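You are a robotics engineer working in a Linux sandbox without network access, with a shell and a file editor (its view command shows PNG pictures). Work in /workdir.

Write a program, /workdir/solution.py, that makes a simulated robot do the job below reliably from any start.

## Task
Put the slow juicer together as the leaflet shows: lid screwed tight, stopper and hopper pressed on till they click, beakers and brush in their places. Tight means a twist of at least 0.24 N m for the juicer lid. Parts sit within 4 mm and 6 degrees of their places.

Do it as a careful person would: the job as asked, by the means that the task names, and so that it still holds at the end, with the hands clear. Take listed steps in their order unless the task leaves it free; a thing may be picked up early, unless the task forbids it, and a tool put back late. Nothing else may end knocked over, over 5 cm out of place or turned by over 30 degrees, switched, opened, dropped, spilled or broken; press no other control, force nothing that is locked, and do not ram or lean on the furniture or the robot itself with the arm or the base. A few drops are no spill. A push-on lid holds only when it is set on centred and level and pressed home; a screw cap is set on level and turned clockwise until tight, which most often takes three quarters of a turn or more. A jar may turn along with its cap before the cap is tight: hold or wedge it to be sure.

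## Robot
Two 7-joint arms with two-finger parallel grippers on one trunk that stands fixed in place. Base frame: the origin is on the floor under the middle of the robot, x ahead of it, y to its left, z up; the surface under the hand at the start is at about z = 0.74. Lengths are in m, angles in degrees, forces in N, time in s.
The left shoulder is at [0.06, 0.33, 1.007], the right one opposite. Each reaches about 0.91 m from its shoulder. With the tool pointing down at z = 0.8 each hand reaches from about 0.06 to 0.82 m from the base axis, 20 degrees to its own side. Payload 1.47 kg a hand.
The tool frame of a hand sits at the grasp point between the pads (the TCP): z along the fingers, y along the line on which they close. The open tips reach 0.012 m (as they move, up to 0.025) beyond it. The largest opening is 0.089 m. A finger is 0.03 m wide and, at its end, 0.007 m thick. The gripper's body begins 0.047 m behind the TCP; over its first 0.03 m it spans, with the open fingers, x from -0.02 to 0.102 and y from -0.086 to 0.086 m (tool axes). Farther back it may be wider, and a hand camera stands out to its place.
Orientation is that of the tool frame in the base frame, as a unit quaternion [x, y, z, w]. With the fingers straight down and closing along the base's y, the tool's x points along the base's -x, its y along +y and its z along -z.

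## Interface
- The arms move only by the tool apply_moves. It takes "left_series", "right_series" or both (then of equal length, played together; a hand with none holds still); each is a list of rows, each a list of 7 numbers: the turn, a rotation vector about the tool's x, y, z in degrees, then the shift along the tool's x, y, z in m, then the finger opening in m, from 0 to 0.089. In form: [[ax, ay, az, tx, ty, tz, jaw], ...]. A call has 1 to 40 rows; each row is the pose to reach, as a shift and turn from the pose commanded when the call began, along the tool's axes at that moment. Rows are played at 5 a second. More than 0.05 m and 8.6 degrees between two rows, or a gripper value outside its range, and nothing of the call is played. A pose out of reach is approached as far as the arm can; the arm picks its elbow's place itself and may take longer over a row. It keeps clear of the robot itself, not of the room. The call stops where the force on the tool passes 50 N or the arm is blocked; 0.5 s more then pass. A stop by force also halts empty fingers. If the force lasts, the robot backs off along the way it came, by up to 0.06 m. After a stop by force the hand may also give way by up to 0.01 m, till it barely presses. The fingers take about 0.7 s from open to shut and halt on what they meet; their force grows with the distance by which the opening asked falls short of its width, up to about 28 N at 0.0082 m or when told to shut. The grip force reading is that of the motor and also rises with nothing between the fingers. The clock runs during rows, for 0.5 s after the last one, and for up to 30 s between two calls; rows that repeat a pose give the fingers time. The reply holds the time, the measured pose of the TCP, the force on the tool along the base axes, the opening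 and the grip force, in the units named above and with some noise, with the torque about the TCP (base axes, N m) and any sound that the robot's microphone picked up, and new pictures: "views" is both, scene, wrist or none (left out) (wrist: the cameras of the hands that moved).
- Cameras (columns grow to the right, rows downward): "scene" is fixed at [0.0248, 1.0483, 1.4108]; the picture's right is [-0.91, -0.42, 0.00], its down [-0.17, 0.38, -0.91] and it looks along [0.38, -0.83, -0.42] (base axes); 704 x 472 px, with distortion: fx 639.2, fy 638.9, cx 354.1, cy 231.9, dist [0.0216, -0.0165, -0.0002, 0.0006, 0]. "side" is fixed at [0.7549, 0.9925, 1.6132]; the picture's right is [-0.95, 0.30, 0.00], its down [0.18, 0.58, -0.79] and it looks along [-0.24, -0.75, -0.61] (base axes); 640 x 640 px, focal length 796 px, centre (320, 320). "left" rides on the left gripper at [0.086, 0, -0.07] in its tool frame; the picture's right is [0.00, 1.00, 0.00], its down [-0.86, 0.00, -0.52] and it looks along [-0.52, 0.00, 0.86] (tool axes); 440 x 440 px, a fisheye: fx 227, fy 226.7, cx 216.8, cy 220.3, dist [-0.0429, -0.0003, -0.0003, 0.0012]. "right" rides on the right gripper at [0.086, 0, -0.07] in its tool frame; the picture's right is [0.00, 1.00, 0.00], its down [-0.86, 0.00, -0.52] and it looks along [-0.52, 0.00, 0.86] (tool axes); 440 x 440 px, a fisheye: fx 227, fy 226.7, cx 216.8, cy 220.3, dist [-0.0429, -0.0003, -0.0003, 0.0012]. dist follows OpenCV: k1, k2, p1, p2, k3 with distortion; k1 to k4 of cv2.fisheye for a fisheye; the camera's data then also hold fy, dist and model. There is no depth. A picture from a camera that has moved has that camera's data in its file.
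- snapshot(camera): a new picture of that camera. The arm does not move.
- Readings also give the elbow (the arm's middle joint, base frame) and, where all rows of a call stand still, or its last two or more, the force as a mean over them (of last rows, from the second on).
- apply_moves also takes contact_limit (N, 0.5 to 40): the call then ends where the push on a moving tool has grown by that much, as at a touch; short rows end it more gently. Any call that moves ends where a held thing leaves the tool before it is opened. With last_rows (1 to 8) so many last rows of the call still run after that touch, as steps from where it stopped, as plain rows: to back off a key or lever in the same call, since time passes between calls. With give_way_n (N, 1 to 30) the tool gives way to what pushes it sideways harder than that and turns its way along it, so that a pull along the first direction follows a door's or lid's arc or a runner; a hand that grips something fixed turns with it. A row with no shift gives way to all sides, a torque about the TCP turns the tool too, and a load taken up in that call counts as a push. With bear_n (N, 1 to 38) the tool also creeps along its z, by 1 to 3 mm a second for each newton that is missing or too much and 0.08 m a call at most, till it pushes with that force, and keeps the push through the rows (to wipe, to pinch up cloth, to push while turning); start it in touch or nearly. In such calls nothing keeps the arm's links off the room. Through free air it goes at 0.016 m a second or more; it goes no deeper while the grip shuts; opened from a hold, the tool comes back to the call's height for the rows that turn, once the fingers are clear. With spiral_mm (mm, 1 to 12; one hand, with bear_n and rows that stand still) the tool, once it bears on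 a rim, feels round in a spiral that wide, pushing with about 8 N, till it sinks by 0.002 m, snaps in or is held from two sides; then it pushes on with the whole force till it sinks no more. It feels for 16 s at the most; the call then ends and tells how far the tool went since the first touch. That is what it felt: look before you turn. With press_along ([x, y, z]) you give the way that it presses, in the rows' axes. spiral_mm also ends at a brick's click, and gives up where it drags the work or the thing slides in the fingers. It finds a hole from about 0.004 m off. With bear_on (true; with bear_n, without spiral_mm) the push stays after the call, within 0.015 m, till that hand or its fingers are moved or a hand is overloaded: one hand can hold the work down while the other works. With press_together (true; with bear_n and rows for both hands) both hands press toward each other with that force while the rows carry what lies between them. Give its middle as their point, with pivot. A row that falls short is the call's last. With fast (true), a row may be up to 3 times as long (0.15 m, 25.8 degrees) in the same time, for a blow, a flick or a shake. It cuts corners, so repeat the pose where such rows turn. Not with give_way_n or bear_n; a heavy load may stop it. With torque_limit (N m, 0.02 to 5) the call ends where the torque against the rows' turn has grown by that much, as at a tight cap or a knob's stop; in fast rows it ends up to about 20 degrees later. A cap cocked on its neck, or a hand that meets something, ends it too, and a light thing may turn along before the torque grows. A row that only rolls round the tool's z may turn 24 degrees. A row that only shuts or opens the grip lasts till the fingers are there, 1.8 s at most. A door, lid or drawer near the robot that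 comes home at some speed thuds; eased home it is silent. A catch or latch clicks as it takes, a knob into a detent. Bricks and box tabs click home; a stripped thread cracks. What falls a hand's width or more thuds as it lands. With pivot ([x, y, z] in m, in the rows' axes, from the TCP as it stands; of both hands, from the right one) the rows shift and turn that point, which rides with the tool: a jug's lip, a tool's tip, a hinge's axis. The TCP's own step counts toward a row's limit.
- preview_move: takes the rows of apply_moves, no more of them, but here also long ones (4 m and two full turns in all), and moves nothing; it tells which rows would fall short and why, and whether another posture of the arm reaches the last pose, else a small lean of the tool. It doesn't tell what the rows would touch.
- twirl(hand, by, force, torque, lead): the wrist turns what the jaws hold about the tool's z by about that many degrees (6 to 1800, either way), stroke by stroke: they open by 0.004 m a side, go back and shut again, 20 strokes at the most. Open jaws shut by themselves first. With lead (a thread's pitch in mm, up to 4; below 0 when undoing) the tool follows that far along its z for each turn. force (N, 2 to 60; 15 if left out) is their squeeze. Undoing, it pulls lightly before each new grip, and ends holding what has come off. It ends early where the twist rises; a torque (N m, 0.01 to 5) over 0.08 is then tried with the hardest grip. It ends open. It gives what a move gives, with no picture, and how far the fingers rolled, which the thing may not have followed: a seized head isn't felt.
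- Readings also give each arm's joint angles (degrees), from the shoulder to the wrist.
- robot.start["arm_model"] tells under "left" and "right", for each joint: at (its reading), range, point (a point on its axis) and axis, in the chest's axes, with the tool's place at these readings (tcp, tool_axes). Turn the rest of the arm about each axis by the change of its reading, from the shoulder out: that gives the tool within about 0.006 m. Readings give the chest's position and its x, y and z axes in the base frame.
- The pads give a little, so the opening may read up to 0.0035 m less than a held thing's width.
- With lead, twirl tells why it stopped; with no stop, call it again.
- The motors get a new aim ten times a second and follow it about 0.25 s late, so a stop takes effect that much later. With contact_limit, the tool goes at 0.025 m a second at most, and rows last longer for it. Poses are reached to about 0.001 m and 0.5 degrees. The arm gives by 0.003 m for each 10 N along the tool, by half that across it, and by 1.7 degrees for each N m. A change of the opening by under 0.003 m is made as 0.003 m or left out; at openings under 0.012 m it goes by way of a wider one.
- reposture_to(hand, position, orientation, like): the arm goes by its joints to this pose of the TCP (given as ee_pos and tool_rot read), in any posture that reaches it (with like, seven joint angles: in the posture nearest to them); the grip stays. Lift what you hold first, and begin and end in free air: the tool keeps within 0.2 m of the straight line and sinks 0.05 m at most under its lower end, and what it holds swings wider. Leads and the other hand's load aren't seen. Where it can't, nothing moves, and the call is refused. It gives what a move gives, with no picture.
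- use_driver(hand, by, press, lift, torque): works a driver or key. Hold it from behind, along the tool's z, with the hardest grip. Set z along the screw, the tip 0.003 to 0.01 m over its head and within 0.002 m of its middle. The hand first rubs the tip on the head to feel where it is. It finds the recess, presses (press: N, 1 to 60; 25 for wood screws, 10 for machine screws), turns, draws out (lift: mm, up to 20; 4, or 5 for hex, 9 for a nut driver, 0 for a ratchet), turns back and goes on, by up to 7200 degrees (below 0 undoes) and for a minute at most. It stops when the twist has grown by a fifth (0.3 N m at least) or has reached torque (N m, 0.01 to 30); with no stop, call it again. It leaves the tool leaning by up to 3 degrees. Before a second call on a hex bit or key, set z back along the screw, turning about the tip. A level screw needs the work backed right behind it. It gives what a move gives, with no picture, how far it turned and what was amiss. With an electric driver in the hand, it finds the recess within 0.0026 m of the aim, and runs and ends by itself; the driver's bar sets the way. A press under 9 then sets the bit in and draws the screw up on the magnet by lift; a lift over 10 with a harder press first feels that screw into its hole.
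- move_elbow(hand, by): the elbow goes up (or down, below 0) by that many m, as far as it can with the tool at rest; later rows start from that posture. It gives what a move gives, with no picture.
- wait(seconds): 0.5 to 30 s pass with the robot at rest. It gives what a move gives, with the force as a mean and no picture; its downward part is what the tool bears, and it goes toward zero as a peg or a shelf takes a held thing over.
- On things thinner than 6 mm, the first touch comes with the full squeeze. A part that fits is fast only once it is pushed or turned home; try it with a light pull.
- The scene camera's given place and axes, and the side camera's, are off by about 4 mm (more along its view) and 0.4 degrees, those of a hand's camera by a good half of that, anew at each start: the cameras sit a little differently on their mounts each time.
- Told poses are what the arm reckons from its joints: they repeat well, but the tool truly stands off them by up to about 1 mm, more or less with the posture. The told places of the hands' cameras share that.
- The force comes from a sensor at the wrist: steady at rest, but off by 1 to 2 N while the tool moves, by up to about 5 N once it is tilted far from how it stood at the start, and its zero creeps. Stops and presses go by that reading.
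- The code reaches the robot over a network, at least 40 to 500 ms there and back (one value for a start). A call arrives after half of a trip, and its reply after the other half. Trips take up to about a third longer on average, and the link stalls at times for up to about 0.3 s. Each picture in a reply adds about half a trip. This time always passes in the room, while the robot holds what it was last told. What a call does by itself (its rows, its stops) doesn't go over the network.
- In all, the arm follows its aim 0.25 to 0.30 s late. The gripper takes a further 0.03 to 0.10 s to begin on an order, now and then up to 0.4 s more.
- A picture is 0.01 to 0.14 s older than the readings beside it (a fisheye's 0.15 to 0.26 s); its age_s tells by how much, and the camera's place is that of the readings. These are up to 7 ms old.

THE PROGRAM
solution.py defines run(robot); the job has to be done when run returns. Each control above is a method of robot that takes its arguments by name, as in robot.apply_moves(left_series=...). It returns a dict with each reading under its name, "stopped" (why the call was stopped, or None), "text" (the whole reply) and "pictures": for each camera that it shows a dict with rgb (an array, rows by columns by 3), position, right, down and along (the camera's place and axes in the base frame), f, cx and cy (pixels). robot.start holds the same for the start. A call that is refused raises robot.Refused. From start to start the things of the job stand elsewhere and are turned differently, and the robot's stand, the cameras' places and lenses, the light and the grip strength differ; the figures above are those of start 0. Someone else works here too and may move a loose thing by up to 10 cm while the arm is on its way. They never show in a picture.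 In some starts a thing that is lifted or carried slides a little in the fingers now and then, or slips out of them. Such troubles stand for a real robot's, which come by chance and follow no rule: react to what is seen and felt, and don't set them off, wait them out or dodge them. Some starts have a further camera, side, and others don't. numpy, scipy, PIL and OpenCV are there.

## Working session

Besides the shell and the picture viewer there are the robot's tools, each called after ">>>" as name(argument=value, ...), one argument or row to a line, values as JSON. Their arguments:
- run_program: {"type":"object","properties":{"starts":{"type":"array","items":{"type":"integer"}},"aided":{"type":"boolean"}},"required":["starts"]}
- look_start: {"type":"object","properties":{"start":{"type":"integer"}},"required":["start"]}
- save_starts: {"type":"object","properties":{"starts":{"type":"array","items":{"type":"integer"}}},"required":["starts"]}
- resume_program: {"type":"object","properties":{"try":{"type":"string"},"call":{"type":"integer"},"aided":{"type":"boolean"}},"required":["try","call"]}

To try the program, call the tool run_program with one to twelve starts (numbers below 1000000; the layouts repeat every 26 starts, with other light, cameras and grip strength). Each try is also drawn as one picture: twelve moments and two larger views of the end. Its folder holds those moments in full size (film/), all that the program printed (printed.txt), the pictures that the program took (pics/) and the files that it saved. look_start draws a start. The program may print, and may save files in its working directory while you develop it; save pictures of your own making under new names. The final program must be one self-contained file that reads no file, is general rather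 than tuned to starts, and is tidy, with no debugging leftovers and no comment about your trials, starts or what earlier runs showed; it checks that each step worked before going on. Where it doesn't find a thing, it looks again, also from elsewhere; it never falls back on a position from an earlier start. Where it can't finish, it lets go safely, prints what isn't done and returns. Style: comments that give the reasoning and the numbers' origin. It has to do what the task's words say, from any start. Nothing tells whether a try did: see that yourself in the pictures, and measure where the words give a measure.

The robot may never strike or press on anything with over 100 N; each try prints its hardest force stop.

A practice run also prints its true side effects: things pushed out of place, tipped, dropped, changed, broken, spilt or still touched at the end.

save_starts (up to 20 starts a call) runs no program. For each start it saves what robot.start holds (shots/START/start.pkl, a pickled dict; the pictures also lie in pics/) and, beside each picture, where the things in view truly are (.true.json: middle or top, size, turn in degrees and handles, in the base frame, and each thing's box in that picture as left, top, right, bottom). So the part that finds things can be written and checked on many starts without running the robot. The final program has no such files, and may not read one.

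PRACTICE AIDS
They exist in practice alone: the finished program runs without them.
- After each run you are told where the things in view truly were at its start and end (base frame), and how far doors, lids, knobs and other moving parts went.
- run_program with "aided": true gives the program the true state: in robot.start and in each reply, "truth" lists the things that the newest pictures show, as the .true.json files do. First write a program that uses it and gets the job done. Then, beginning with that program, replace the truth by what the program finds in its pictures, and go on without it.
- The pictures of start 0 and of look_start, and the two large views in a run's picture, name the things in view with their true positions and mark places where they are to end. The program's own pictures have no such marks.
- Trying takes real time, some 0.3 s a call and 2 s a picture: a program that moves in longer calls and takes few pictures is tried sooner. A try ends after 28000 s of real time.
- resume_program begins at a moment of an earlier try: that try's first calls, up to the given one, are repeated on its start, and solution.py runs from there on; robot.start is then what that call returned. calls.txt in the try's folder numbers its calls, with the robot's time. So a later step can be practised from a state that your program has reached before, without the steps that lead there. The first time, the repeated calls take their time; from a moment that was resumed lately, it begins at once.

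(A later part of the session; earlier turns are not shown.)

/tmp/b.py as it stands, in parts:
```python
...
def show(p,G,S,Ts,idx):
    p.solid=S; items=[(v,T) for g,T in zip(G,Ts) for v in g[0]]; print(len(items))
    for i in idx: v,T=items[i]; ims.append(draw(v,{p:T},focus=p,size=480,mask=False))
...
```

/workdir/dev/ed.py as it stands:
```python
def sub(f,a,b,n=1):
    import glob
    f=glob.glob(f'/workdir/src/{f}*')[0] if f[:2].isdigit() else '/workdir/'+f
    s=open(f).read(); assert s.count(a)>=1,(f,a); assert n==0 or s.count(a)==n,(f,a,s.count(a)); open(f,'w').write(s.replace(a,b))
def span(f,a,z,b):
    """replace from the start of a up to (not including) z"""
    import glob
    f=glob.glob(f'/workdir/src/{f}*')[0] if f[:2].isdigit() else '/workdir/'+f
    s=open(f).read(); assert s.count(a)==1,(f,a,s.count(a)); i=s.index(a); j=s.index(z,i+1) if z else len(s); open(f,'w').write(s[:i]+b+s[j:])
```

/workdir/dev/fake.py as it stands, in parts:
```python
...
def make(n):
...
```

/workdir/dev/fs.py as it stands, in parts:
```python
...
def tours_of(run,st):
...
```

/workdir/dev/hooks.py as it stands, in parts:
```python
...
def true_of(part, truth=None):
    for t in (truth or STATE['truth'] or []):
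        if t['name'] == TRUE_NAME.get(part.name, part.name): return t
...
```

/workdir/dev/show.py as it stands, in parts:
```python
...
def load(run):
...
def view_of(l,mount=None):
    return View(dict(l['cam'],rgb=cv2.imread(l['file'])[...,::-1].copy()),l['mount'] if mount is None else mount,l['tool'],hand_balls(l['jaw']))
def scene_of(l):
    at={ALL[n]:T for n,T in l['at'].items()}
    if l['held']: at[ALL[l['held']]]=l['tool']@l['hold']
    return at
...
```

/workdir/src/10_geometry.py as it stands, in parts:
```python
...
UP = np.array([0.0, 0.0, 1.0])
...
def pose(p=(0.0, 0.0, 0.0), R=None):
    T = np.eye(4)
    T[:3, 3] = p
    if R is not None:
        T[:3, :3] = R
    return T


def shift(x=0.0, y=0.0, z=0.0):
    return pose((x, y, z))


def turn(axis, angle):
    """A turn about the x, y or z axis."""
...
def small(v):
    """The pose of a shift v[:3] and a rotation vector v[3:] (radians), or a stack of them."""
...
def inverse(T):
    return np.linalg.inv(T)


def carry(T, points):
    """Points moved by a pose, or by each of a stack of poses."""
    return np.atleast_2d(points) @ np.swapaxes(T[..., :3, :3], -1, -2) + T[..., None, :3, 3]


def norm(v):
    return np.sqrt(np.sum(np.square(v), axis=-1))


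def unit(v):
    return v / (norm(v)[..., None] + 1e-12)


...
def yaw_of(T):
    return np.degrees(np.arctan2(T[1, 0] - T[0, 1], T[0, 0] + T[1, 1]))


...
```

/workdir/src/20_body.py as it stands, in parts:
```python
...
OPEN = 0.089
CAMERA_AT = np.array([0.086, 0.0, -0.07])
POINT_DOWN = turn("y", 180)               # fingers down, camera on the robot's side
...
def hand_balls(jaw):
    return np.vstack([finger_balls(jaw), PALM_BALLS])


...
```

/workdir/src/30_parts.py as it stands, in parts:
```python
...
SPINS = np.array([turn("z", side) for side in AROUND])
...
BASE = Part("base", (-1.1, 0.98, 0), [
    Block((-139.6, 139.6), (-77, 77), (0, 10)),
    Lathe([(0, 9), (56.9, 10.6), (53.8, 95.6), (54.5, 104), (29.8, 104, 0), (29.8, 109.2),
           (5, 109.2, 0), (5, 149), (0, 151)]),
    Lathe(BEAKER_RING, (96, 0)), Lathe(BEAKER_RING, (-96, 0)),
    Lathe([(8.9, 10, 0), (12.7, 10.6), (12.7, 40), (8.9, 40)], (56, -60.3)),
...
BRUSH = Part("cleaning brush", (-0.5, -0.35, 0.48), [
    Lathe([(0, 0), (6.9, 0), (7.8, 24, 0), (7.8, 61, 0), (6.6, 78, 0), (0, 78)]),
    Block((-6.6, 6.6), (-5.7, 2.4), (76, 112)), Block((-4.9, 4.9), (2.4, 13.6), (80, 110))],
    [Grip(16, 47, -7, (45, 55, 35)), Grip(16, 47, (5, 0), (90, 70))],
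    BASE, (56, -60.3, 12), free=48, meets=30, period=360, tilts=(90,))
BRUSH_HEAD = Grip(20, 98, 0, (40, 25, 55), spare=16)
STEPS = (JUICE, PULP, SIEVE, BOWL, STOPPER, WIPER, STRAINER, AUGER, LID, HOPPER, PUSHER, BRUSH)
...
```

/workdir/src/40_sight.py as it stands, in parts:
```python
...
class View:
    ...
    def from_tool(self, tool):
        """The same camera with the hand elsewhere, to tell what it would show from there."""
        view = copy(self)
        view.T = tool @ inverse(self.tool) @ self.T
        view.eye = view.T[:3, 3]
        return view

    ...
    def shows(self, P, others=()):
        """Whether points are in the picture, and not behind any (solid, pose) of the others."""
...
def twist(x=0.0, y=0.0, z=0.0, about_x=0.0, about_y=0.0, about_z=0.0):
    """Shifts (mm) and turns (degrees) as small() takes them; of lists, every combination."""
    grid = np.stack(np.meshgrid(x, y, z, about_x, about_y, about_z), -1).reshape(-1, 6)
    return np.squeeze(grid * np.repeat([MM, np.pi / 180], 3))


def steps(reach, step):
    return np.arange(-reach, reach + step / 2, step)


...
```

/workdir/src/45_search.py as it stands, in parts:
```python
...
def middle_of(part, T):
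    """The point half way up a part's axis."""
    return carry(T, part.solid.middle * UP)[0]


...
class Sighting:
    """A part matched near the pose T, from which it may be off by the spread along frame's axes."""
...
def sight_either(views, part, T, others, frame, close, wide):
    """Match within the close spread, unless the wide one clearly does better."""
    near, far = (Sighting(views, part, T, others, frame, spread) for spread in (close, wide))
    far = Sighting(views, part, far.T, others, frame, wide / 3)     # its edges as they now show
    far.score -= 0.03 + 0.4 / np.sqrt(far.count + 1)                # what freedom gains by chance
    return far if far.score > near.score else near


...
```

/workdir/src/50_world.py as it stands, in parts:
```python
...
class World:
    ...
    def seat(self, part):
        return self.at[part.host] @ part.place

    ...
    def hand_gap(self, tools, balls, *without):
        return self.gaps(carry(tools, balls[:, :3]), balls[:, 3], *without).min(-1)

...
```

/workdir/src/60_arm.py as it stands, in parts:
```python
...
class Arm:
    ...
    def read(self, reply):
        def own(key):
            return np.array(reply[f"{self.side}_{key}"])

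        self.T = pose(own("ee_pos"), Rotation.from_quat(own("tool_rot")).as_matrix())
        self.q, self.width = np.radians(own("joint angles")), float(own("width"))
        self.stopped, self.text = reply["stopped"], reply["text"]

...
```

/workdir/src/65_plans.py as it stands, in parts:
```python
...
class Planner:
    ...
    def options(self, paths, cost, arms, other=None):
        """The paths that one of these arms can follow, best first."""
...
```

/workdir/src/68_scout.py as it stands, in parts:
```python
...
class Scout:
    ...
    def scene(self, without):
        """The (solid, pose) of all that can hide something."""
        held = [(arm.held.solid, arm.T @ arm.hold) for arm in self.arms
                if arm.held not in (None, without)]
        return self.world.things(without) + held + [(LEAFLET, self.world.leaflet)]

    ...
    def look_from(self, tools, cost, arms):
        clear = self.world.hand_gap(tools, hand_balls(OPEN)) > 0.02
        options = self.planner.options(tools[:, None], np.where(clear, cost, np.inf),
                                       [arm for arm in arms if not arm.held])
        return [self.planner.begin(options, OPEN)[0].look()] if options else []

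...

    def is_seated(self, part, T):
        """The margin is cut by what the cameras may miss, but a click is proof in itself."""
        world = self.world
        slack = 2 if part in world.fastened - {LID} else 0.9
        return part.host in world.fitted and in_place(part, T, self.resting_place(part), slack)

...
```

```bash
cd /workdir; export OMP_NUM_THREADS=1; ls runs/058_start422; ls runs/058_start422/pics | head -20; ls runs/058_start422/pics/*.png | wc -l; grep -v '^    #' runs/058_start422/printed.txt | head -30; cat dev/at.py | head -30
```

```text
calls.txt
end.pkl
film
film.png
log.pkl
pics
printed.txt
solution.py
438_left.json
438_left.png
443_left.json
443_left.png
450_right.json
450_right.png
456_left.json
456_left.png
463_right.json
463_right.png
469_left.json
469_left.png
473_left.json
473_left.png
478_left.json
478_left.png
481_left.json
481_left.png
495_right.json
495_right.png
32
  sight_seated cleaning brush s=0.69 n=124 c=[541.2 -77.2 808.1] yaw=-84.1 tilt=1.0 | err=[-1.8  1.8  0.1] tyaw=-83.0 ttilt=0 d=1.1
  in_place cleaning brush True off=[-1.2  1.5  0.1] tilt=1.0 yaw=8.9
  in_place cleaning brush True off=[-1.2  1.5  0.1] tilt=1.0 yaw=8.9
  in_place cleaning brush True off=[-1.2  1.5  0.1] tilt=1.0 yaw=8.9
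  sight_seated cleaning brush s=0.75 n=108 c=[543.2 -78.6 808.3] yaw=-83.4 tilt=1.1 | err=[-0.8  0.4  0.3] tyaw=-82.0 ttilt=0 d=1.1
  in_place cleaning brush True off=[0.8 0.1 0.3] tilt=1.1 yaw=9.6
  in_place cleaning brush True off=[0.8 0.1 0.3] tilt=1.1 yaw=9.6
  in_place cleaning brush True off=[0.8 0.1 0.3] tilt=1.1 yaw=9.6
  sight_seated cleaning brush s=0.57 n=163 c=[543.1 -79.9 808.9] yaw=-108.2 tilt=4.5 | err=[0.1 2.1 0.9] tyaw=-107.0 ttilt=0 d=5.0
  in_place cleaning brush True off=[0.9 0.3 0.9] tilt=4.5 yaw=-15.3
  in_place cleaning brush True off=[0.9 0.3 0.9] tilt=4.5 yaw=-15.3
  in_place cleaning brush True off=[0.9 0.3 0.9] tilt=4.5 yaw=-15.3
cpu 8.736381865
                                                                                                                                                                                                                                                                                                                                                                                                                                                                                                                                                                                                                                                                                                                                                                                                                                                                                                                                                                                                                                                                                                                                                                                                                                                                                                                                                                                                                                                                                                                                                                                                                                                                                                                                                                                       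                                                                                                                                                                                                                                                                                                                                                                                                                                                                                                                                                                                                                                                                                                                                                                                                                                                                                                                 
# at.py RUN.START#CALL ... : the looks at (or just after) these calls
exec(open('/workdir/dev/show.py').read())
ims=[]
for a in sys.argv[1:]:
    run,n=a.rstrip('r').split('#'); L=load(run); l=[l for l in L if l['n']>=int(n) and l['file']][0]
    im=draw(view_of(l),scene_of(l),[] if a[-1]=='r' else None,k=1.2,mask=False); cv2.putText(im,f"{run}#{l['n']}",(4,16),0,0.6,(0,255,0)); ims.append(im)
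sheet(ims,min(3,len(ims)))
```

```bash
cd /workdir; export OMP_NUM_THREADS=1; cat dev/show.py | head -40; cat > dev/by4.py <<'E'
exec(open('/workdir/dev/show.py').read())
L=load(sys.argv[1])
for l in L:
    if not l['file']: continue
    S=l['at']['base']@BRUSH.place; t=true_of(BRUSH,l['truth']); R=inverse(S)@l['tool']
    e=carry(inverse(S),np.array(l['cam']['position']))[0]-[0,0,.1]
    print(l['n'],l.get('tag'),l['side'],'true',t and round(t['yaw']-yaw_of(S),1),'az %.0f el %.0f d %.0f'%(np.degrees(np.arctan2(e[0],-e[1])),np.degrees(np.arcsin(e[2]/norm(e))),norm(e)*1e3),'tool y',np.round(R[:3,1],1),'jaw %.0f'%(l['jaw']*1e3))
E
python3 dev/by4.py 58.422; grep -B8 sight_seated runs/058_start422/printed.txt | cut -c1-150 | grep -v in_place
```

```text
# show.py run i j k ... : wrist pictures (index into the run's log) with the believed edges drawn
import sys,glob; sys.path.insert(0,'/workdir/dev')
from common import truth,start,sheet,loadpics
for f in sorted(glob.glob('/workdir/src/*.py'))+['/workdir/dev/hooks.py']: exec(compile(open(f).read(),f,'exec'))
import json
def load(run):
    run,_,st=str(run).partition('.')
    d=glob.glob(f'/workdir/runs/{int(run):03d}_start{st or "*"}')[0]; L=pickle.load(open(d+'/log.pkl','rb'))
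    fs=[f for f in sorted(glob.glob(d+'/pics/*.png')) if f.endswith(('left.png','right.png'))]
    pos=[np.array(json.load(open(f[:-4]+'.json'))['position']) for f in fs]; i=0
    for l in L:
        while i<len(fs) and norm(pos[i]-l['cam']['position'])>2e-4: i+=1
        l['file']=fs[i] if i<len(fs) else None; i+=1
    return L
def view_of(l,mount=None):
    return View(dict(l['cam'],rgb=cv2.imread(l['file'])[...,::-1].copy()),l['mount'] if mount is None else mount,l['tool'],hand_balls(l['jaw']))
def scene_of(l):
    at={ALL[n]:T for n,T in l['at'].items()}
    if l['held']: at[ALL[l['held']]]=l['tool']@l['hold']
    return at
def draw(v,at,parts=None,k=1.5,focus=None,size=None,mask=True):
    size=size or int(440*k); c=np.array([220,220.])
    if focus is not None:
        a=v.project(carry(at[focus],focus.solid.points)); c=(a.min(0)+a.max(0))/2; k=size/((a.max(0)-a.min(0)).max()+24)
    M=np.array([[-k,0,size/2+k*c[0]],[0,-k,size/2+k*c[1]]])
    im=cv2.warpAffine(v.picture['rgb'][...,::-1],M,(size,size),flags=cv2.INTER_CUBIC); im=(255*(im/255.)**0.75).astype(np.uint8)
    if mask: cv2.drawContours(im,cv2.findContours(np.uint8(cv2.warpAffine(v.usable,M,(size,size))>.5),cv2.RETR_LIST,cv2.CHAIN_APPROX_NONE)[0],-1,(255,0,255))
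    for p in (at if parts is None else parts):
        P,D=v.edges(p.solid,at[p],[(o.solid,T) for o,T in at.items() if o is not p])
        if len(P):
            for q in v.project(carry(at[p],P))@M[:,:2].T+M[:,2]: cv2.circle(im,(int(round(q[0]*8)),int(round(q[1]*8))),6,(0,255,255),-1,cv2.LINE_AA,3)
    return im
if __name__=='__main__' and sys.argv[0].endswith('show.py'):
    L=load(sys.argv[1]); ims=[]
    for i in map(int,sys.argv[2:]):
        l=L[i]; im=draw(view_of(l),scene_of(l),k=1.4); cv2.putText(im,f"{i%len(L)} #{l['n']}",(4,16),0,0.6,(0,255,0)); ims.append(im)
    sheet(ims,min(3,len(ims)))
396 (4, 18) left true -10.0 az -2 el 68 d 154 tool y [1. 0. 0.] jaw 89
402 (4, 21) right true -10.0 az 45 el 68 d 155 tool y [ 0.7  0.7 -0. ] jaw 89
408 (5, 6) left true -10.0 az -1 el 1 d 156 tool y [-1.  0.  0.] jaw 89
415 (5, 9) right true -10.0 az 45 el 1 d 156 tool y [-0.7 -0.7 -0. ] jaw 89
421 (1, 6) left true -10.0 az -0 el 16 d 155 tool y [-1. -0.  0.] jaw 89
425 (1, 9) left true -10.0 az 45 el 16 d 155 tool y [-0.7 -0.7  0. ] jaw 89
429 (0, 18) left true -10.0 az -4 el 84 d 155 tool y [1. 0. 0.] jaw 89
432 (0, 21) left true -10.0 az 44 el 84 d 154 tool y [ 0.7  0.7 -0. ] jaw 89
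446 None right true 10.0 az 9 el 3 d 165 tool y [-1.  -0.2  0. ] jaw 36
451 (4, 18) right true 10.0 az 0 el 68 d 154 tool y [ 1. -0. -0.] jaw 89
455 (4, 21) right true 10.0 az 45 el 68 d 154 tool y [0.7 0.7 0. ] jaw 89
459 (5, 6) right true 10.0 az 0 el 1 d 156 tool y [-1.  0.  0.] jaw 89
463 (5, 9) right true 10.0 az 45 el 1 d 156 tool y [-0.7 -0.7  0. ] jaw 89
468 (1, 9) right true 10.0 az 45 el 16 d 155 tool y [-0.7 -0.7  0. ] jaw 89
471 (0, 21) right true 10.0 az 44 el 83 d 154 tool y [0.7 0.7 0. ] jaw 89
481 None right true 11.0 az 9 el 66 d 163 tool y [1.  0.2 0. ] jaw 36
485 (4, 18) right true 11.0 az 0 el 68 d 154 tool y [1. 0. 0.] jaw 89
489 (4, 21) right true 11.0 az 45 el 68 d 154 tool y [0.7 0.7 0. ] jaw 89
495 (5, 6) left true 11.0 az -1 el 1 d 156 tool y [-1. -0. -0.] jaw 89
502 (5, 9) right true 11.0 az 45 el 1 d 156 tool y [-0.7 -0.7 -0. ] jaw 89
508 (1, 9) left true 11.0 az 45 el 16 d 154 tool y [-0.7 -0.7 -0. ] jaw 89
511 (0, 21) left true 11.0 az 44 el 84 d 155 tool y [ 0.7  0.7 -0. ] jaw 89
523 None right true -14.0 az 76 el 3 d 164 tool y [-0.2 -1.   0. ] jaw 36
531 (4, 18) left true -14.0 az -2 el 68 d 154 tool y [1. 0. 0.] jaw 89
538 (4, 21) right true -14.0 az 44 el 68 d 154 tool y [0.7 0.7 0. ] jaw 89
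542 (5, 6) right true -14.0 az -0 el 1 d 157 tool y [-1.  0.  0.] jaw 89
546 (5, 9) right true -14.0 az 45 el 1 d 156 tool y [-0.7 -0.7 -0. ] jaw 89
551 (1, 9) right true -14.0 az 45 el 16 d 156 tool y [-0.7 -0.7  0. ] jaw 89
554 (0, 21) right true -14.0 az 44 el 83 d 154 tool y [ 0.7  0.7 -0. ] jaw 89
    #438 t=1036.7 repos r p=[ 309.1 -177.  1103.5] F=[-0.1, -0.3, -0.2] M=[0.03, -0.03, 0.02] w=35.6 q=[138, 80, -151, 141, -130, -62, -20] {} 
    #439 t=1039.0 repos r p=[481.6 -76.3 903.4] F=[-0.5, -0.3, -0.1] M=[0.01, -0.05, 0.01] w=35.6 q=[130, 30, -96, 141, -92, 7, -44] {} 
    #440 t=1042.1 apply r p=[518.9 -78.  863.9] F=[-0.1, -0.3, -0.1] M=[0.03, -0.01, 0.02] w=35.6 q=[105, 29, -74, 132, -111, 10, -25] {'right_series'
    #441 t=1043.3 apply r p=[518.8 -78.3 863.8] F=[-0.2, -0.2, -0.1] M=[0.01, -0.02, 0.01] w=16.5 q=[105, 29, -74, 132, -111, 10, -25] {'right_series'
    #442 t=1044.9 apply r p=[518.5 -81.1 864.3] F=[-0.1, 0.1, -0.2] M=[-0.01, -0.04, -0.02] w=16.5 q=[96, 19, -65, 133, -134, 14, -15] {'right_series'
    #443 t=1046.0 apply r p=[518.7 -81.3 864.4] F=[0.0, -0.1, -0.2] M=[0.01, -0.04, -0.01] w=36.0 q=[96, 19, -65, 133, -134, 14, -15] {'right_series':
    #444 t=1047.7 apply r p=[481.3 -85.2 889.8] F=[-0.3, 0.0, -0.2] M=[0.0, -0.06, -0.02] w=36.0 q=[129, 14, -96, 142, -124, 16, -28] {'right_series':
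    #445 t=1048.9 wait r p=[481.6 -85.  889.9] F=[-0.3, 0.0, -0.1] M=[0.01, -0.05, -0.01] w=36.0 q=[129, 14, -96, 142, -124, 16, -28] {} 
  sight_seated cleaning brush s=0.69 n=124 c=[541.2 -77.2 808.1] yaw=-84.1 tilt=1.0 | err=[-1.8  1.8  0.1] tyaw=-83.0 ttilt=0 d=1.1
--
    #473 t=1104.8 repos r p=[481.7 -76.4 940.1] F=[-0.3, -0.2, 0.2] M=[0.02, 0.0, 0.02] w=36.0 q=[139, 31, -108, 144, -73, 6, 114] {} 
    #474 t=1106.3 repos r p=[481.6 -76.1 890.5] F=[-0.4, -0.5, -0.4] M=[0.03, -0.08, 0.04] w=36.0 q=[126, 27, -92, 141, -98, 11, 141] {} 
    #475 t=1109.1 apply r p=[518.5 -78.4 864. ] F=[-0.3, -0.2, 0.2] M=[0.01, 0.0, 0.02] w=36.0 q=[104, 28, -73, 133, -110, 11, 153] {'right_series': 4
    #476 t=1110.5 apply r p=[518.3 -78.6 863.9] F=[-0.2, -0.3, 0.3] M=[0.01, 0.0, 0.03] w=15.8 q=[104, 28, -73, 133, -110, 11, 153] {'right_series': 1
    #477 t=1112.0 apply r p=[518.5 -81.  864.3] F=[-0.1, -0.4, 0.3] M=[-0.05, 0.02, -0.03] w=15.8 q=[94, 18, -63, 134, -132, 16, 161] {'right_series':
    #478 t=1113.2 apply r p=[518.6 -81.3 864.3] F=[-0.2, 0.0, 0.1] M=[-0.01, -0.01, -0.02] w=36.0 q=[94, 18, -63, 134, -132, 16, 162] {'right_series':
    #479 t=1114.8 apply r p=[481.8 -85.2 889.8] F=[-0.3, -0.2, 0.0] M=[0.01, -0.02, 0.01] w=36.0 q=[102, -5, -66, 145, -118, 31, 136] {'right_series':
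    #480 t=1116.0 wait r p=[482.2 -85.  890. ] F=[-0.2, -0.2, 0.0] M=[0.02, -0.02, 0.01] w=36.0 q=[102, -5, -66, 145, -118, 31, 136] {} 
  sight_seated cleaning brush s=0.75 n=108 c=[543.2 -78.6 808.3] yaw=-83.4 tilt=1.1 | err=[-0.8  0.4  0.3] tyaw=-82.0 ttilt=0 d=1.1
--
    #515 t=1178.0 repos r p=[ 381.8 -148.6 1047.8] F=[-0.2, -0.5, 0.1] M=[0.06, -0.04, -0.02] w=35.6 q=[-5, -25, 28, 125, 12, 78, 18] {} 
    #516 t=1181.0 repos r p=[ 536.  -135.9  903.6] F=[-0.4, -0.8, 0.3] M=[0.01, -0.03, -0.03] w=35.6 q=[36, 16, -35, 123, 74, 69, 48] {} 
    #517 t=1184.3 apply r p=[537.6 -98.9 864. ] F=[-0.4, -0.5, 0.5] M=[-0.02, -0.04, -0.04] w=35.6 q=[36, 22, -31, 122, 81, 66, 45] {'right_series': 4
    #518 t=1185.7 apply r p=[ 539.3 -100.5  864.8] F=[2.1, -1.6, 0.6] M=[-0.1, -0.24, -0.1] w=20.5 q=[37, 21, -31, 122, 81, 65, 45] {'right_series': 1
    #519 t=1187.2 apply r p=[534.3 -99.9 864.9] F=[1.9, -2.3, 0.9] M=[-0.17, -0.2, -0.08] w=20.5 q=[40, 14, -30, 131, 93, 51, 46] {'right_series': 4, 
    #520 t=1188.4 apply r p=[532.7 -98.4 864.9] F=[-0.2, -0.3, 0.4] M=[-0.02, 0.0, -0.01] w=36.0 q=[40, 14, -29, 131, 93, 52, 46] {'right_series': 1} 
    #521 t=1190.0 apply r p=[ 521.8 -133.4  889.8] F=[-0.1, -0.4, 0.4] M=[-0.01, 0.01, -0.01] w=36.0 q=[38, 8, -32, 135, 86, 52, 48] {'right_series': 
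    #522 t=1191.3 wait r p=[ 521.9 -133.5  889.9] F=[-0.2, -0.5, 0.4] M=[-0.01, 0.0, -0.01] w=36.0 q=[38, 8, -32, 135, 86, 52, 48] {} 
  sight_seated cleaning brush s=0.57 n=163 c=[543.1 -79.9 808.9] yaw=-108.2 tilt=4.5 | err=[0.1 2.1 0.9] tyaw=-107.0 ttilt=0 d=5.0
```

```bash
cd /workdir; export OMP_NUM_THREADS=1; cat > dev/by5.py <<'E'
exec(open('/workdir/dev/show.py').read())
from multiprocessing import Pool
def ests(views,T,others):
    fr=pose(middle_of(BRUSH,T)); r=[]
    r.append(sight_either(views,BRUSH,T,others,fr,twist(1.2,1.2,.7,1,1,3),twist(4,4,9,7,7,8)))
    s=Sighting(views,BRUSH,T,others,fr,twist(1.2,1.2,.7,1,1,12)); r.append(s)
    r.append(Sighting(views,BRUSH,s.T,others,fr,twist(1.2,1.2,.7,1,1,12)))
    m=[Sighting(views,BRUSH,T@turn('z',a),others,fr,twist(1.2,1.2,.7,1,1,4)) for a in steps(18,6)]
    b=max(m,key=lambda s:s.score); r.append(b)
    r.append(Sighting(views,BRUSH,b.T,others,fr,twist(.5,.5,.5,.5,.5,8)))
    return r
def one(l):
    at=scene_of(l); S=at[BASE]@BRUSH.place; t=true_of(BRUSH,l['truth'])['yaw']-yaw_of(S)
    e=carry(inverse(S),np.array(l['cam']['position']))[0]-[0,0,.1]
    others=[(p.solid,T) for p,T in at.items() if p is not BRUSH]
    r=ests([view_of(l)],S,others)
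    return (round(np.degrees(np.arctan2(e[0],-e[1]))/15)*15,round(np.degrees(np.arcsin(e[2]/norm(e)))/5)*5,l['n'],'true %4.0f'%t,' '.join('%5.1f(%.2f)'%(yaw_of(inverse(S)@s.T)-t,s.score) for s in r))
if __name__=='__main__':
    L=[l for a in sys.argv[1:] for l in load(a) if l['file']]
    with Pool(4) as p:
        for r in sorted(p.map(one,L)): print(*r)
E
nproc; time python3 dev/by5.py 58.422
```

```text
1
0 0 408 true  -10  10.9(0.71)  11.5(0.72)  11.9(0.73)  13.3(0.74)  12.3(0.73)
0 0 459 true   10 -12.9(0.68) -10.2(0.66) -14.4(0.65)  -0.4(0.76)   1.3(0.76)
0 0 495 true   11  -7.2(0.66) -10.5(0.65) -10.1(0.65)  -7.8(0.68)  -9.0(0.65)
0 0 542 true  -14  14.8(0.71)  15.7(0.71)  16.3(0.71)  17.9(0.76)  17.0(0.73)
0 15 421 true  -10  10.6(0.76)  11.4(0.76)  11.5(0.77)  -4.5(0.76)  -4.8(0.76)
0 70 396 true  -10   8.5(0.79)   4.1(0.74)   0.7(0.74)  -0.6(0.78)   0.9(0.73)
0 70 451 true   10 -11.8(0.73) -10.8(0.76) -12.6(0.71)  -0.7(0.76)  -1.9(0.71)
0 70 485 true   11 -11.8(0.77) -11.9(0.76) -12.8(0.69)  -1.4(0.77)  -1.9(0.72)
0 70 531 true  -14  11.0(0.72)   4.8(0.74)   4.9(0.71)   6.1(0.75)   4.9(0.71)
0 85 429 true  -10   6.6(0.77)  11.2(0.73)  12.0(0.71)  -4.8(0.78)  -4.6(0.80)
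15 5 446 true   10 -12.3(0.77) -18.4(0.74) -16.1(0.71)  13.1(0.78)  13.1(0.76)
15 65 481 true   11  -4.4(0.76)  -2.6(0.76)  -1.3(0.70)  -2.5(0.76)  -1.3(0.70)
45 0 415 true  -10   4.4(0.60)   2.6(0.63)   1.4(0.62)  -3.0(0.64)   0.5(0.63)
45 0 463 true   10  -5.8(0.67)  -1.5(0.66)  -0.4(0.64)  -4.2(0.67)  -1.0(0.65)
45 0 502 true   11  -4.6(0.64)  -1.5(0.63)  20.3(0.60)  -3.0(0.63)  -0.9(0.61)
45 0 546 true  -14  10.3(0.57)   5.1(0.61)   2.9(0.62)   0.6(0.63)   2.1(0.62)
45 15 425 true  -10  -1.0(0.58)   0.3(0.60)  -0.3(0.62)  -2.8(0.63)  -1.4(0.61)
45 15 468 true   10  -7.0(0.64)  -2.0(0.63)  -1.1(0.62)  -4.9(0.65)  -1.8(0.64)
45 15 508 true   11  -4.6(0.61)  -3.3(0.61)  -2.5(0.59)  -4.0(0.62)  -2.6(0.60)
45 15 551 true  -14  10.9(0.59)   1.3(0.59)   0.0(0.61)  -1.0(0.62)  -0.3(0.61)
45 70 402 true  -10   1.8(0.75)  -0.6(0.76)  -0.9(0.77)  -0.5(0.76)  -0.9(0.77)
45 70 455 true   10  -7.1(0.73)  -2.3(0.74)  -1.9(0.73)  -2.2(0.74)  -1.9(0.72)
45 70 489 true   11  -8.7(0.76)  -3.0(0.76)  -2.2(0.75)  -2.6(0.77)  -2.2(0.74)
45 70 538 true  -14   2.1(0.68)   1.9(0.71)   1.8(0.74)  -3.0(0.74)  -2.1(0.73)
45 85 432 true  -10  -1.3(0.71)  -0.4(0.71)  -1.8(0.77)   6.8(0.68)   8.3(0.65)
45 85 471 true   10  -0.9(0.79)   0.5(0.77)   0.7(0.69)  -0.3(0.78)   0.6(0.70)
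45 85 511 true   11  -1.2(0.70)  -2.1(0.67)   3.0(0.76)   4.9(0.71)   4.2(0.75)
45 85 554 true  -14  15.1(0.70)  14.2(0.68)  -2.6(0.68)  14.0(0.68)  -2.1(0.68)
75 5 523 true  -14   3.6(0.65)   1.8(0.65)   1.6(0.62)   2.7(0.66)   1.7(0.63)
real	0m25.436s
user	0m44.312s
sys	0m5.275s
```

```bash
cd /workdir; export OMP_NUM_THREADS=1; cat > dev/by6.py <<'E'
exec(open('/workdir/dev/show.py').read())
L={l['n']:l for l in load('58.422')}
for ns in ((402,425),(455,468),(489,508),(538,551),(402,),(455,),(538,),(425,),(468,),(551,)):
    l=L[ns[0]]; at=scene_of(l); S=at[BASE]@BRUSH.place; t=true_of(BRUSH,l['truth'])['yaw']-yaw_of(S)
    others=[(p.solid,T) for p,T in at.items() if p is not BRUSH]; views=[view_of(L[n]) for n in ns]; fr=pose(middle_of(BRUSH,S))
    t0=time.process_time()
    m=[Sighting(views,BRUSH,S@s,others,fr,twist(1.2,1.2,.7,1,1,8)) for s in SPINS]
    b=max(m,key=lambda s:s.score); r=[b]
    for _ in range(3): r.append(Sighting(views,BRUSH,r[-1].T,others,fr,twist(1.2,1.2,.7,1,1,8)))
    print(ns,'true %.0f'%t,' '.join('%2.0f'%(s.score*100) for s in m),'|',' '.join('%.1f'%(yaw_of(inverse(S)@s.T)-t) for s in r),'%.1fs'%(time.process_time()-t0))
E
python3 dev/by6.py
```

```text
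(402, 425) true -10 69 63 57 68 67 64 52 51 50 55 49 53 53 52 57 66 63 60 53 53 53 56 65 68 | -0.3 -0.6 -0.6 -0.5 3.4s
(455, 468) true 10 67 64 63 66 67 61 54 47 48 50 47 53 52 61 64 66 64 59 45 43 51 50 59 67 | -3.2 -2.7 -2.8 -2.7 3.3s
(489, 508) true 11 68 65 63 68 66 62 50 46 47 51 46 50 52 59 63 64 65 59 61 44 42 44 57 65 | -4.1 -3.3 -3.1 -3.1 3.2s
(538, 551) true -14 65 52 52 62 61 56 50 52 50 50 45 49 47 43 49 62 60 54 52 52 52 55 65 66 | -3.9 -3.6 -3.8 -3.7 3.3s
(402,) true -10 76 71 57 66 66 60 51 50 45 56 50 51 53 50 57 66 66 60 43 53 60 57 70 74 | -0.5 -1.1 -1.0 -0.9 3.1s
(455,) true 10 74 73 69 64 64 61 50 50 46 54 46 54 54 53 59 65 68 63 46 39 44 48 60 67 | -2.6 -2.0 -1.5 -1.3 3.1s
(538,) true -14 71 59 56 64 62 59 50 49 44 58 49 55 50 51 52 62 61 54 50 52 55 55 72 74 | -2.2 -0.2 0.4 0.7 3.0s
(425,) true -10 59 59 61 73 70 66 54 54 54 56 48 46 55 52 52 68 58 54 59 58 57 60 63 61 | 56.7 56.7 56.6 56.3 3.1s
(468,) true 10 65 65 67 67 66 61 51 51 49 49 51 52 52 69 70 69 68 55 51 47 46 52 59 64 | -154.4 -154.0 -153.8 -153.6 3.3s
(551,) true -14 58 54 55 66 67 62 58 59 56 54 42 48 51 49 52 63 61 56 60 59 57 58 61 61 | 67.3 63.4 61.5 61.0 3.1s
```

```bash
cd /workdir; export OMP_NUM_THREADS=1; cat dev/ed.py; cat > /tmp/e.py <<'E'
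exec(open('/workdir/dev/ed.py').read())
sub('68','''    def is_seated(self, part, T):''','''    def measure_brush_turn(self):
        """Seen square on, the standing brush's head looks the same over some 15 degrees.

        From steeply above and across a corner, its turn shows to 2 degrees.
        """
        T, tools = self.world.at[BRUSH], BRUSH_HEAD.tools @ shift(z=-0.035)
        x, y, z = unit(carry(tools, CAMERA_AT)[:, 0] - BRUSH.solid.height * UP).T
        cost = 8 * np.cos(2 * np.arctan2(y, x)) ** 2 + np.abs(np.degrees(np.arcsin(z)) - 65) / 4
        views = self.look_from(T @ tools, np.where(cost < 4, cost, np.inf), self.arms)

        def sight(guess):
            return Sighting(views, BRUSH, guess, self.scene(BRUSH), pose(middle_of(BRUSH, T)),
                            twist(1.2, 1.2, 0.7, 1, 1, 10))

        seen = max(map(sight, T @ small(twist(about_z=steps(30, 15)))), key=lambda one: one.score)
        if (seen := sight(sight(seen.T).T)).sure:
            self.world.at[BRUSH] = T @ turn("z", yaw_of(inverse(T) @ seen.T))

    def is_seated(self, part, T):''')
E
python3 /tmp/e.py
cat > dev/hq2.py <<'E'
exec(open('/workdir/dev/fake.py').read())
tools = BRUSH_HEAD.tools @ shift(z=-0.035)
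x, y, z = unit(carry(tools, CAMERA_AT)[:, 0] - BRUSH.solid.height * UP).T
az=np.degrees(np.arctan2(x,-y)); el=np.degrees(np.arcsin(z))
cost = 8 * np.cos(2 * np.arctan2(y, x)) ** 2 + np.abs(el - 65) / 4
print(sorted(set(np.round(el))))
for n in range(26):
    r,j=make(n); w=j.world
    for p in STEPS: w.at[p]=w.seat(p); w.fitted.add(p)
    T=w.at[BRUSH]; clear = w.hand_gap(T@tools, hand_balls(OPEN)) > 0.02
    o=j.planner.options((T@tools)[:,None],np.where(clear&(cost<8),cost,np.inf),j.arms)
    print(n,round(yaw_of(w.at[BASE])),*['%s%.0f/%.0f:%.1f'%(a.arm.side[0],az[a.index],el[a.index],a.cost) for a in o[:9]])
E
python3 dev/hq2.py
```

```text
def sub(f,a,b,n=1):
    import glob
    f=glob.glob(f'/workdir/src/{f}*')[0] if f[:2].isdigit() else '/workdir/'+f
    s=open(f).read(); assert s.count(a)>=1,(f,a); assert n==0 or s.count(a)==n,(f,a,s.count(a)); open(f,'w').write(s.replace(a,b))
def span(f,a,z,b):
    """replace from the start of a up to (not including) z"""
    import glob
    f=glob.glob(f'/workdir/src/{f}*')[0] if f[:2].isdigit() else '/workdir/'+f
    s=open(f).read(); assert s.count(a)==1,(f,a,s.count(a)); i=s.index(a); j=s.index(z,i+1) if z else len(s); open(f,'w').write(s[:i]+b+s[j:])
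[np.float64(-4.0), np.float64(11.0), np.float64(27.0), np.float64(66.0), np.float64(81.0), np.float64(83.0)]
0 -92 r45/66:0.7 r60/66:2.7 r30/66:2.7 l30/66:3.4 r45/83:4.8 l45/83:5.5 r75/66:6.6 r60/83:6.8 l15/66:6.9
1 -86 r45/66:0.7 r60/66:2.6 r30/66:2.7 l30/66:3.5 r45/83:4.8 l45/83:5.4 r75/66:6.5 r60/83:6.7 r15/66:6.7
2 -90 r45/66:0.7 r60/66:2.6 r30/66:2.7 l30/66:2.8 r45/83:4.8 l45/83:5.0 r75/66:6.5 r60/83:6.7 r15/66:6.7
3 -90 r45/66:0.7 r60/66:2.6 r30/66:2.7 l30/66:2.9 r45/83:4.8 l45/83:4.9 r75/66:6.6 r60/83:6.7 r15/66:6.7
4 9 r-15/66:6.6
5 85 l75/66:6.7
6 -93 r45/66:0.7 r60/66:2.6 r30/66:2.7 l30/66:2.8 r45/83:4.7 l45/83:4.9 r75/66:6.6 r60/83:6.7 l15/66:6.8
7 -89 r45/66:0.7 r60/66:2.6 r30/66:2.8 l30/66:3.1 r45/83:4.8 l45/83:5.2 r75/66:6.6 r15/66:6.7 r60/83:6.8
8 -91 r45/66:0.7 r60/66:2.6 r30/66:2.7 l30/66:3.2 r45/83:4.8 l45/83:5.4 r75/66:6.6 r60/83:6.7 r15/66:6.7
9 -83 r45/66:0.6 r60/66:2.6 r30/66:2.7 l30/66:2.9 r45/83:4.7 l45/83:5.0 r75/66:6.5 r60/83:6.7 r15/66:6.7
10 -90 r45/66:0.7 r60/66:2.6 r30/66:2.7 l30/66:2.8 r45/83:4.8 l45/83:4.9 r75/66:6.5 r60/83:6.7 r15/66:6.7
11 -91 r45/66:0.7 r60/66:2.7 r30/66:2.7 l30/66:2.9 r45/83:4.8 l45/83:4.9 r75/66:6.6 r60/83:6.7 l15/66:6.9
12 -86 r45/66:0.7 r60/66:2.6 r30/66:2.7 l30/66:4.1 r45/83:4.7 l45/83:5.4 r75/66:6.5 r60/83:6.7 r15/66:6.7
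13 -90 r45/66:0.7 r60/66:2.6 r30/66:2.7 r45/83:4.8 r75/66:6.5 r15/66:6.7 r30/83:6.8 r60/83:6.8 l-15/66:6.9
14 -89 r45/66:0.7 r30/66:2.7 r60/66:2.7 r45/83:4.8 r75/66:6.6 r60/83:6.8 r30/83:6.8 l-15/66:6.9 r15/66:6.9
15 -91 r45/66:0.7 r60/66:2.7 r30/66:2.9 r45/83:4.8 r75/66:6.6 r15/66:6.7 r60/83:6.8 r30/83:6.8 r-15/66:6.9
16 -94 r45/66:0.7 r60/66:2.6 r30/66:2.7 l30/66:2.9 r45/83:4.8 l45/83:4.9 r75/66:6.6 r60/83:6.7 l15/66:6.9
17 -87 r45/66:0.7 r60/66:2.6 r30/66:2.8 l30/66:3.9 r45/83:4.8 l45/83:5.4 r75/66:6.5 r60/83:6.7 r15/66:6.7
18 -91 r45/66:0.7 r60/66:2.7 r30/66:2.8 l30/66:4.1 r45/83:4.8 l45/83:6.2 r75/66:6.6 r15/66:6.8 r60/83:6.8
19 -97 r45/66:0.8 r30/66:2.7 r60/66:2.8 l30/66:4.2 r45/83:4.8 r75/66:6.6 l45/83:6.6 r60/83:6.8 l15/66:6.8
20 -90 r45/66:0.7 r60/66:2.6 r30/66:2.7 l30/66:2.8 r45/83:4.7 l45/83:4.9 r75/66:6.5 r60/83:6.7 l15/66:6.9
21 -93 r45/66:0.7 r60/66:2.7 r30/66:2.7 l30/66:2.8 r45/83:4.8 l45/83:4.9 r75/66:6.6 r60/83:6.8 l15/66:6.8
22 -89 r45/66:0.7 r30/66:2.7 r60/66:2.8 r45/83:4.8 r75/66:6.6 r15/66:6.7 r30/83:6.8 r60/83:6.8 l-15/66:6.9
23 -90 r45/66:0.7 r60/66:2.6 r30/66:2.7 l30/66:2.8 r45/83:4.7 l45/83:4.9 r75/66:6.5 r60/83:6.7 r15/66:6.7
24 -88 r45/66:0.7 r60/66:2.6 r30/66:2.7 r45/83:4.7 l30/66:5.0 l45/83:5.9 r75/66:6.5 r60/83:6.7 r15/66:6.7
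25 -90 r45/66:0.7 r60/66:2.7 r30/66:2.7 r45/83:4.8 l30/66:4.9 r75/66:6.5 r15/66:6.7 r60/83:6.8 l15/66:6.8
```

```bash
cd /workdir; export OMP_NUM_THREADS=1; grep -n "CAMERA_AT =\|POINT_DOWN =" src/*; sed -n 1,94p src/10_geometry.py; cat > /tmp/e.py <<'E'
exec(open('/workdir/dev/ed.py').read())
span('68','    def measure_brush_turn(self):','    def is_seated(self, part, T):','''    def measure_brush_turn(self):
        """Seen square on, the standing brush's head looks the same over some 15 degrees.

        From steeply above and across a corner, its turn shows to 2 degrees.
        """
        T, things = self.world.at[BRUSH], self.scene(BRUSH)
        head, choices = T @ shift(z=BRUSH.solid.height), []
        for side, far, spin in product((-30, -45, -60, -120, -135, -150), (0.13, 0.18), SPINS):
            eye = carry(head @ turn("z", side) @ turn("y", 25), far * UP)[0]
            tool = pose(eye) @ spin @ POINT_DOWN @ pose(-CAMERA_AT)
            if self.camera.from_tool(tool).shows(carry(head, 0.02 * SPINS[:, :3, 0]), things).all():
                choices.append((tool, abs(side % 90 - 45) / 10 + 60 * far))
        views = self.look_from(*map(np.array, zip(*choices)), self.arms)

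        def sight(guess):
            return Sighting(views, BRUSH, guess, things, pose(middle_of(BRUSH, T)),
                            twist(1.2, 1.2, 0.7, 1, 1, 10))

        seen = max(map(sight, T @ small(twist(about_z=steps(30, 15)))), key=lambda one: one.score)
        if (seen := sight(sight(seen.T).T)).sure:
            self.world.at[BRUSH] = T @ turn("z", yaw_of(inverse(T) @ seen.T))

''')
E
python3 /tmp/e.py
cat > dev/hq2.py <<'E'
exec(open('/workdir/dev/fs.py').read().split("if sys.argv[0]")[0])
cam=tours_of(57,422)['left'][0]
for n in range(26):
    r,j=make(n); w=j.world; j.scout.camera=cam
    for p in STEPS: w.at[p]=w.seat(p); w.fitted.add(p)
    T=w.at[BRUSH]
    def look_from(tools,cost,arms):
        clear = w.hand_gap(tools, hand_balls(OPEN)) > 0.02
        o=j.planner.options(tools[:,None],np.where(clear,cost,np.inf),j.arms)
        e=carry(inverse(T)@tools,CAMERA_AT)[:,0]-BRUSH.solid.height*UP; az=np.degrees(np.arctan2(e[:,0],-e[:,1]))
        print(n,round(yaw_of(w.at[BASE])),len(tools),clear.sum(),len(o),*['%s%.0f/%.0f:%.1f'%(a.arm.side[0],az[a.index],norm(e[a.index])*100,a.cost) for a in o[:4]]); return []
    j.scout.look_from=look_from; t0=time.process_time(); j.scout.measure_brush_turn()
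print(time.process_time()-t0)
E
python3 dev/hq2.py
```

```text
src/20_body.py:8:CAMERA_AT = np.array([0.086, 0.0, -0.07])
src/20_body.py:9:POINT_DOWN = turn("y", 180)               # fingers down, camera on the robot's side
"""Put the slow juicer together with two arms.

The leaflet's order: white beaker on JUICE, green beaker on PULP, sieve on the white beaker, bowl
on the base, stopper on its spout (click), wiper, strainer, auger, lid (screwed tight), hopper
(click), pusher, and the brush upright in its socket.

Nothing is assumed about where the parts lie. The hands' cameras survey the table, and each part
is found by matching the edges of its shape to the pictures. Grips, postures and ways are then
chosen by the room that they leave. A part is measured again just before it is taken, once more in
the fingers over its seat, and a last time after it is let go. Whatever goes wrong is a Setback:
the program looks for what has slipped or been moved, and takes up the first step that is not done.

Costs weigh choices against each other: about 1 for a slight drawback, infinite for impossible.
"""

import re
from collections import Counter, namedtuple
from copy import copy
from functools import cache
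from itertools import islice, product

import cv2
import numpy as np
from scipy.sparse.csgraph import dijkstra
from scipy.spatial import KDTree
from scipy.spatial.transform import Rotation

TABLE = 0.74                      # height of the table top, as the task gives it
UP = np.array([0.0, 0.0, 1.0])
MM = 0.001


# ---------------------------------------------------------------------------
# Poses: 4 x 4 matrices in metres; angles are degrees unless a name says not
# ---------------------------------------------------------------------------

def pose(p=(0.0, 0.0, 0.0), R=None):
    T = np.eye(4)
    T[:3, 3] = p
    if R is not None:
        T[:3, :3] = R
    return T


def shift(x=0.0, y=0.0, z=0.0):
    return pose((x, y, z))


def turn(axis, angle):
    """A turn about the x, y or z axis."""
    i, j = {"x": (1, 2), "y": (2, 0), "z": (0, 1)}[axis]
    c, s = np.cos(np.radians(angle)), np.sin(np.radians(angle))
    T = np.eye(4)
    T[i, i], T[i, j], T[j, i], T[j, j] = c, -s, s, c
    return T


def small(v):
    """The pose of a shift v[:3] and a rotation vector v[3:] (radians), or a stack of them."""
    if v.ndim == 1:
        return pose(v[:3], cv2.Rodrigues(v[3:])[0])
    T = np.tile(np.eye(4), (len(v), 1, 1))
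    T[:, :3, :3], T[:, :3, 3] = Rotation.from_rotvec(v[:, 3:]).as_matrix(), v[:, :3]
    return T


def inverse(T):
    return np.linalg.inv(T)


def carry(T, points):
    """Points moved by a pose, or by each of a stack of poses."""
    return np.atleast_2d(points) @ np.swapaxes(T[..., :3, :3], -1, -2) + T[..., None, :3, 3]


def norm(v):
    return np.sqrt(np.sum(np.square(v), axis=-1))


def unit(v):
    return v / (norm(v)[..., None] + 1e-12)


def wrap(angle, period=360.0):
    return (angle + period / 2) % period - period / 2


def yaw_of(T):
    return np.degrees(np.arctan2(T[1, 0] - T[0, 1], T[0, 0] + T[1, 1]))


def tilt_of(T):
    return np.degrees(np.arccos(np.clip(T[2, 2], -1, 1)))

0 -92 228 104 193 r45/13:7.9 r45/13:7.9 r45/13:7.9 r45/13:8.0
1 -86 228 105 193 r45/13:7.9 r45/13:7.9 r45/13:7.9 r-45/13:7.9
2 -90 228 104 190 r45/13:7.9 r45/13:7.9 r45/13:7.9 r-45/13:7.9
3 -90 228 104 192 r45/13:7.9 r45/13:7.9 r45/13:7.9 r-45/13:7.9
4 9 228 108 39 r-45/13:8.0 r45/13:8.1 r45/13:8.2 r-45/13:8.4
5 85 228 108 37 l45/13:8.0 l45/13:8.0 l45/13:8.1 l45/13:8.1
6 -93 234 110 203 r45/13:7.9 r45/13:7.9 r45/13:7.9 r-45/13:8.0
7 -89 228 105 193 r45/13:7.9 r45/13:7.9 r45/13:8.0 r-45/13:8.0
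8 -91 228 104 187 r45/13:7.9 r45/13:7.9 r45/13:7.9 r-45/13:8.0
9 -83 228 108 189 r45/13:7.9 r45/13:7.9 r45/13:7.9 r45/13:7.9
10 -90 228 104 190 r45/13:7.9 r45/13:7.9 r45/13:7.9 r-45/13:7.9
11 -91 228 104 202 r45/13:7.9 r45/13:7.9 r45/13:7.9 r-45/13:7.9
12 -86 228 105 188 r45/13:7.9 r45/13:7.9 r45/13:7.9 r45/13:7.9
13 -90 228 104 163 r45/13:7.9 r45/13:7.9 r45/13:7.9 r-45/13:8.0
14 -89 228 105 162 r45/13:7.9 r45/13:7.9 r45/13:8.0 r-45/13:8.0
15 -91 228 104 178 r45/13:7.9 r45/13:7.9 r45/13:7.9 r-45/13:7.9
16 -94 234 111 209 r45/13:7.9 r45/13:7.9 r45/13:8.0 r-45/13:8.0
17 -87 234 110 198 r45/13:7.9 r45/13:7.9 r45/13:7.9 r-45/13:8.0
18 -91 228 104 186 r45/13:7.9 r45/13:7.9 r45/13:8.0 r-45/13:8.0
19 -97 228 108 188 r45/13:7.9 r45/13:7.9 r45/13:7.9 r-45/13:8.0
20 -90 228 104 196 r45/13:7.9 r45/13:7.9 r45/13:7.9 r-45/13:7.9
21 -93 234 110 207 r45/13:7.9 r45/13:7.9 r45/13:8.0 r-45/13:8.0
22 -89 228 105 172 r45/13:7.9 r45/13:7.9 r45/13:7.9 r-45/13:8.0
23 -90 228 104 190 r45/13:7.9 r45/13:7.9 r45/13:7.9 r-45/13:7.9
24 -88 228 104 182 r45/13:7.9 r45/13:7.9 r45/13:7.9 r45/13:7.9
25 -90 228 104 185 r45/13:7.9 r45/13:7.9 r45/13:7.9 r-45/13:8.0
0.5565747650000006
```

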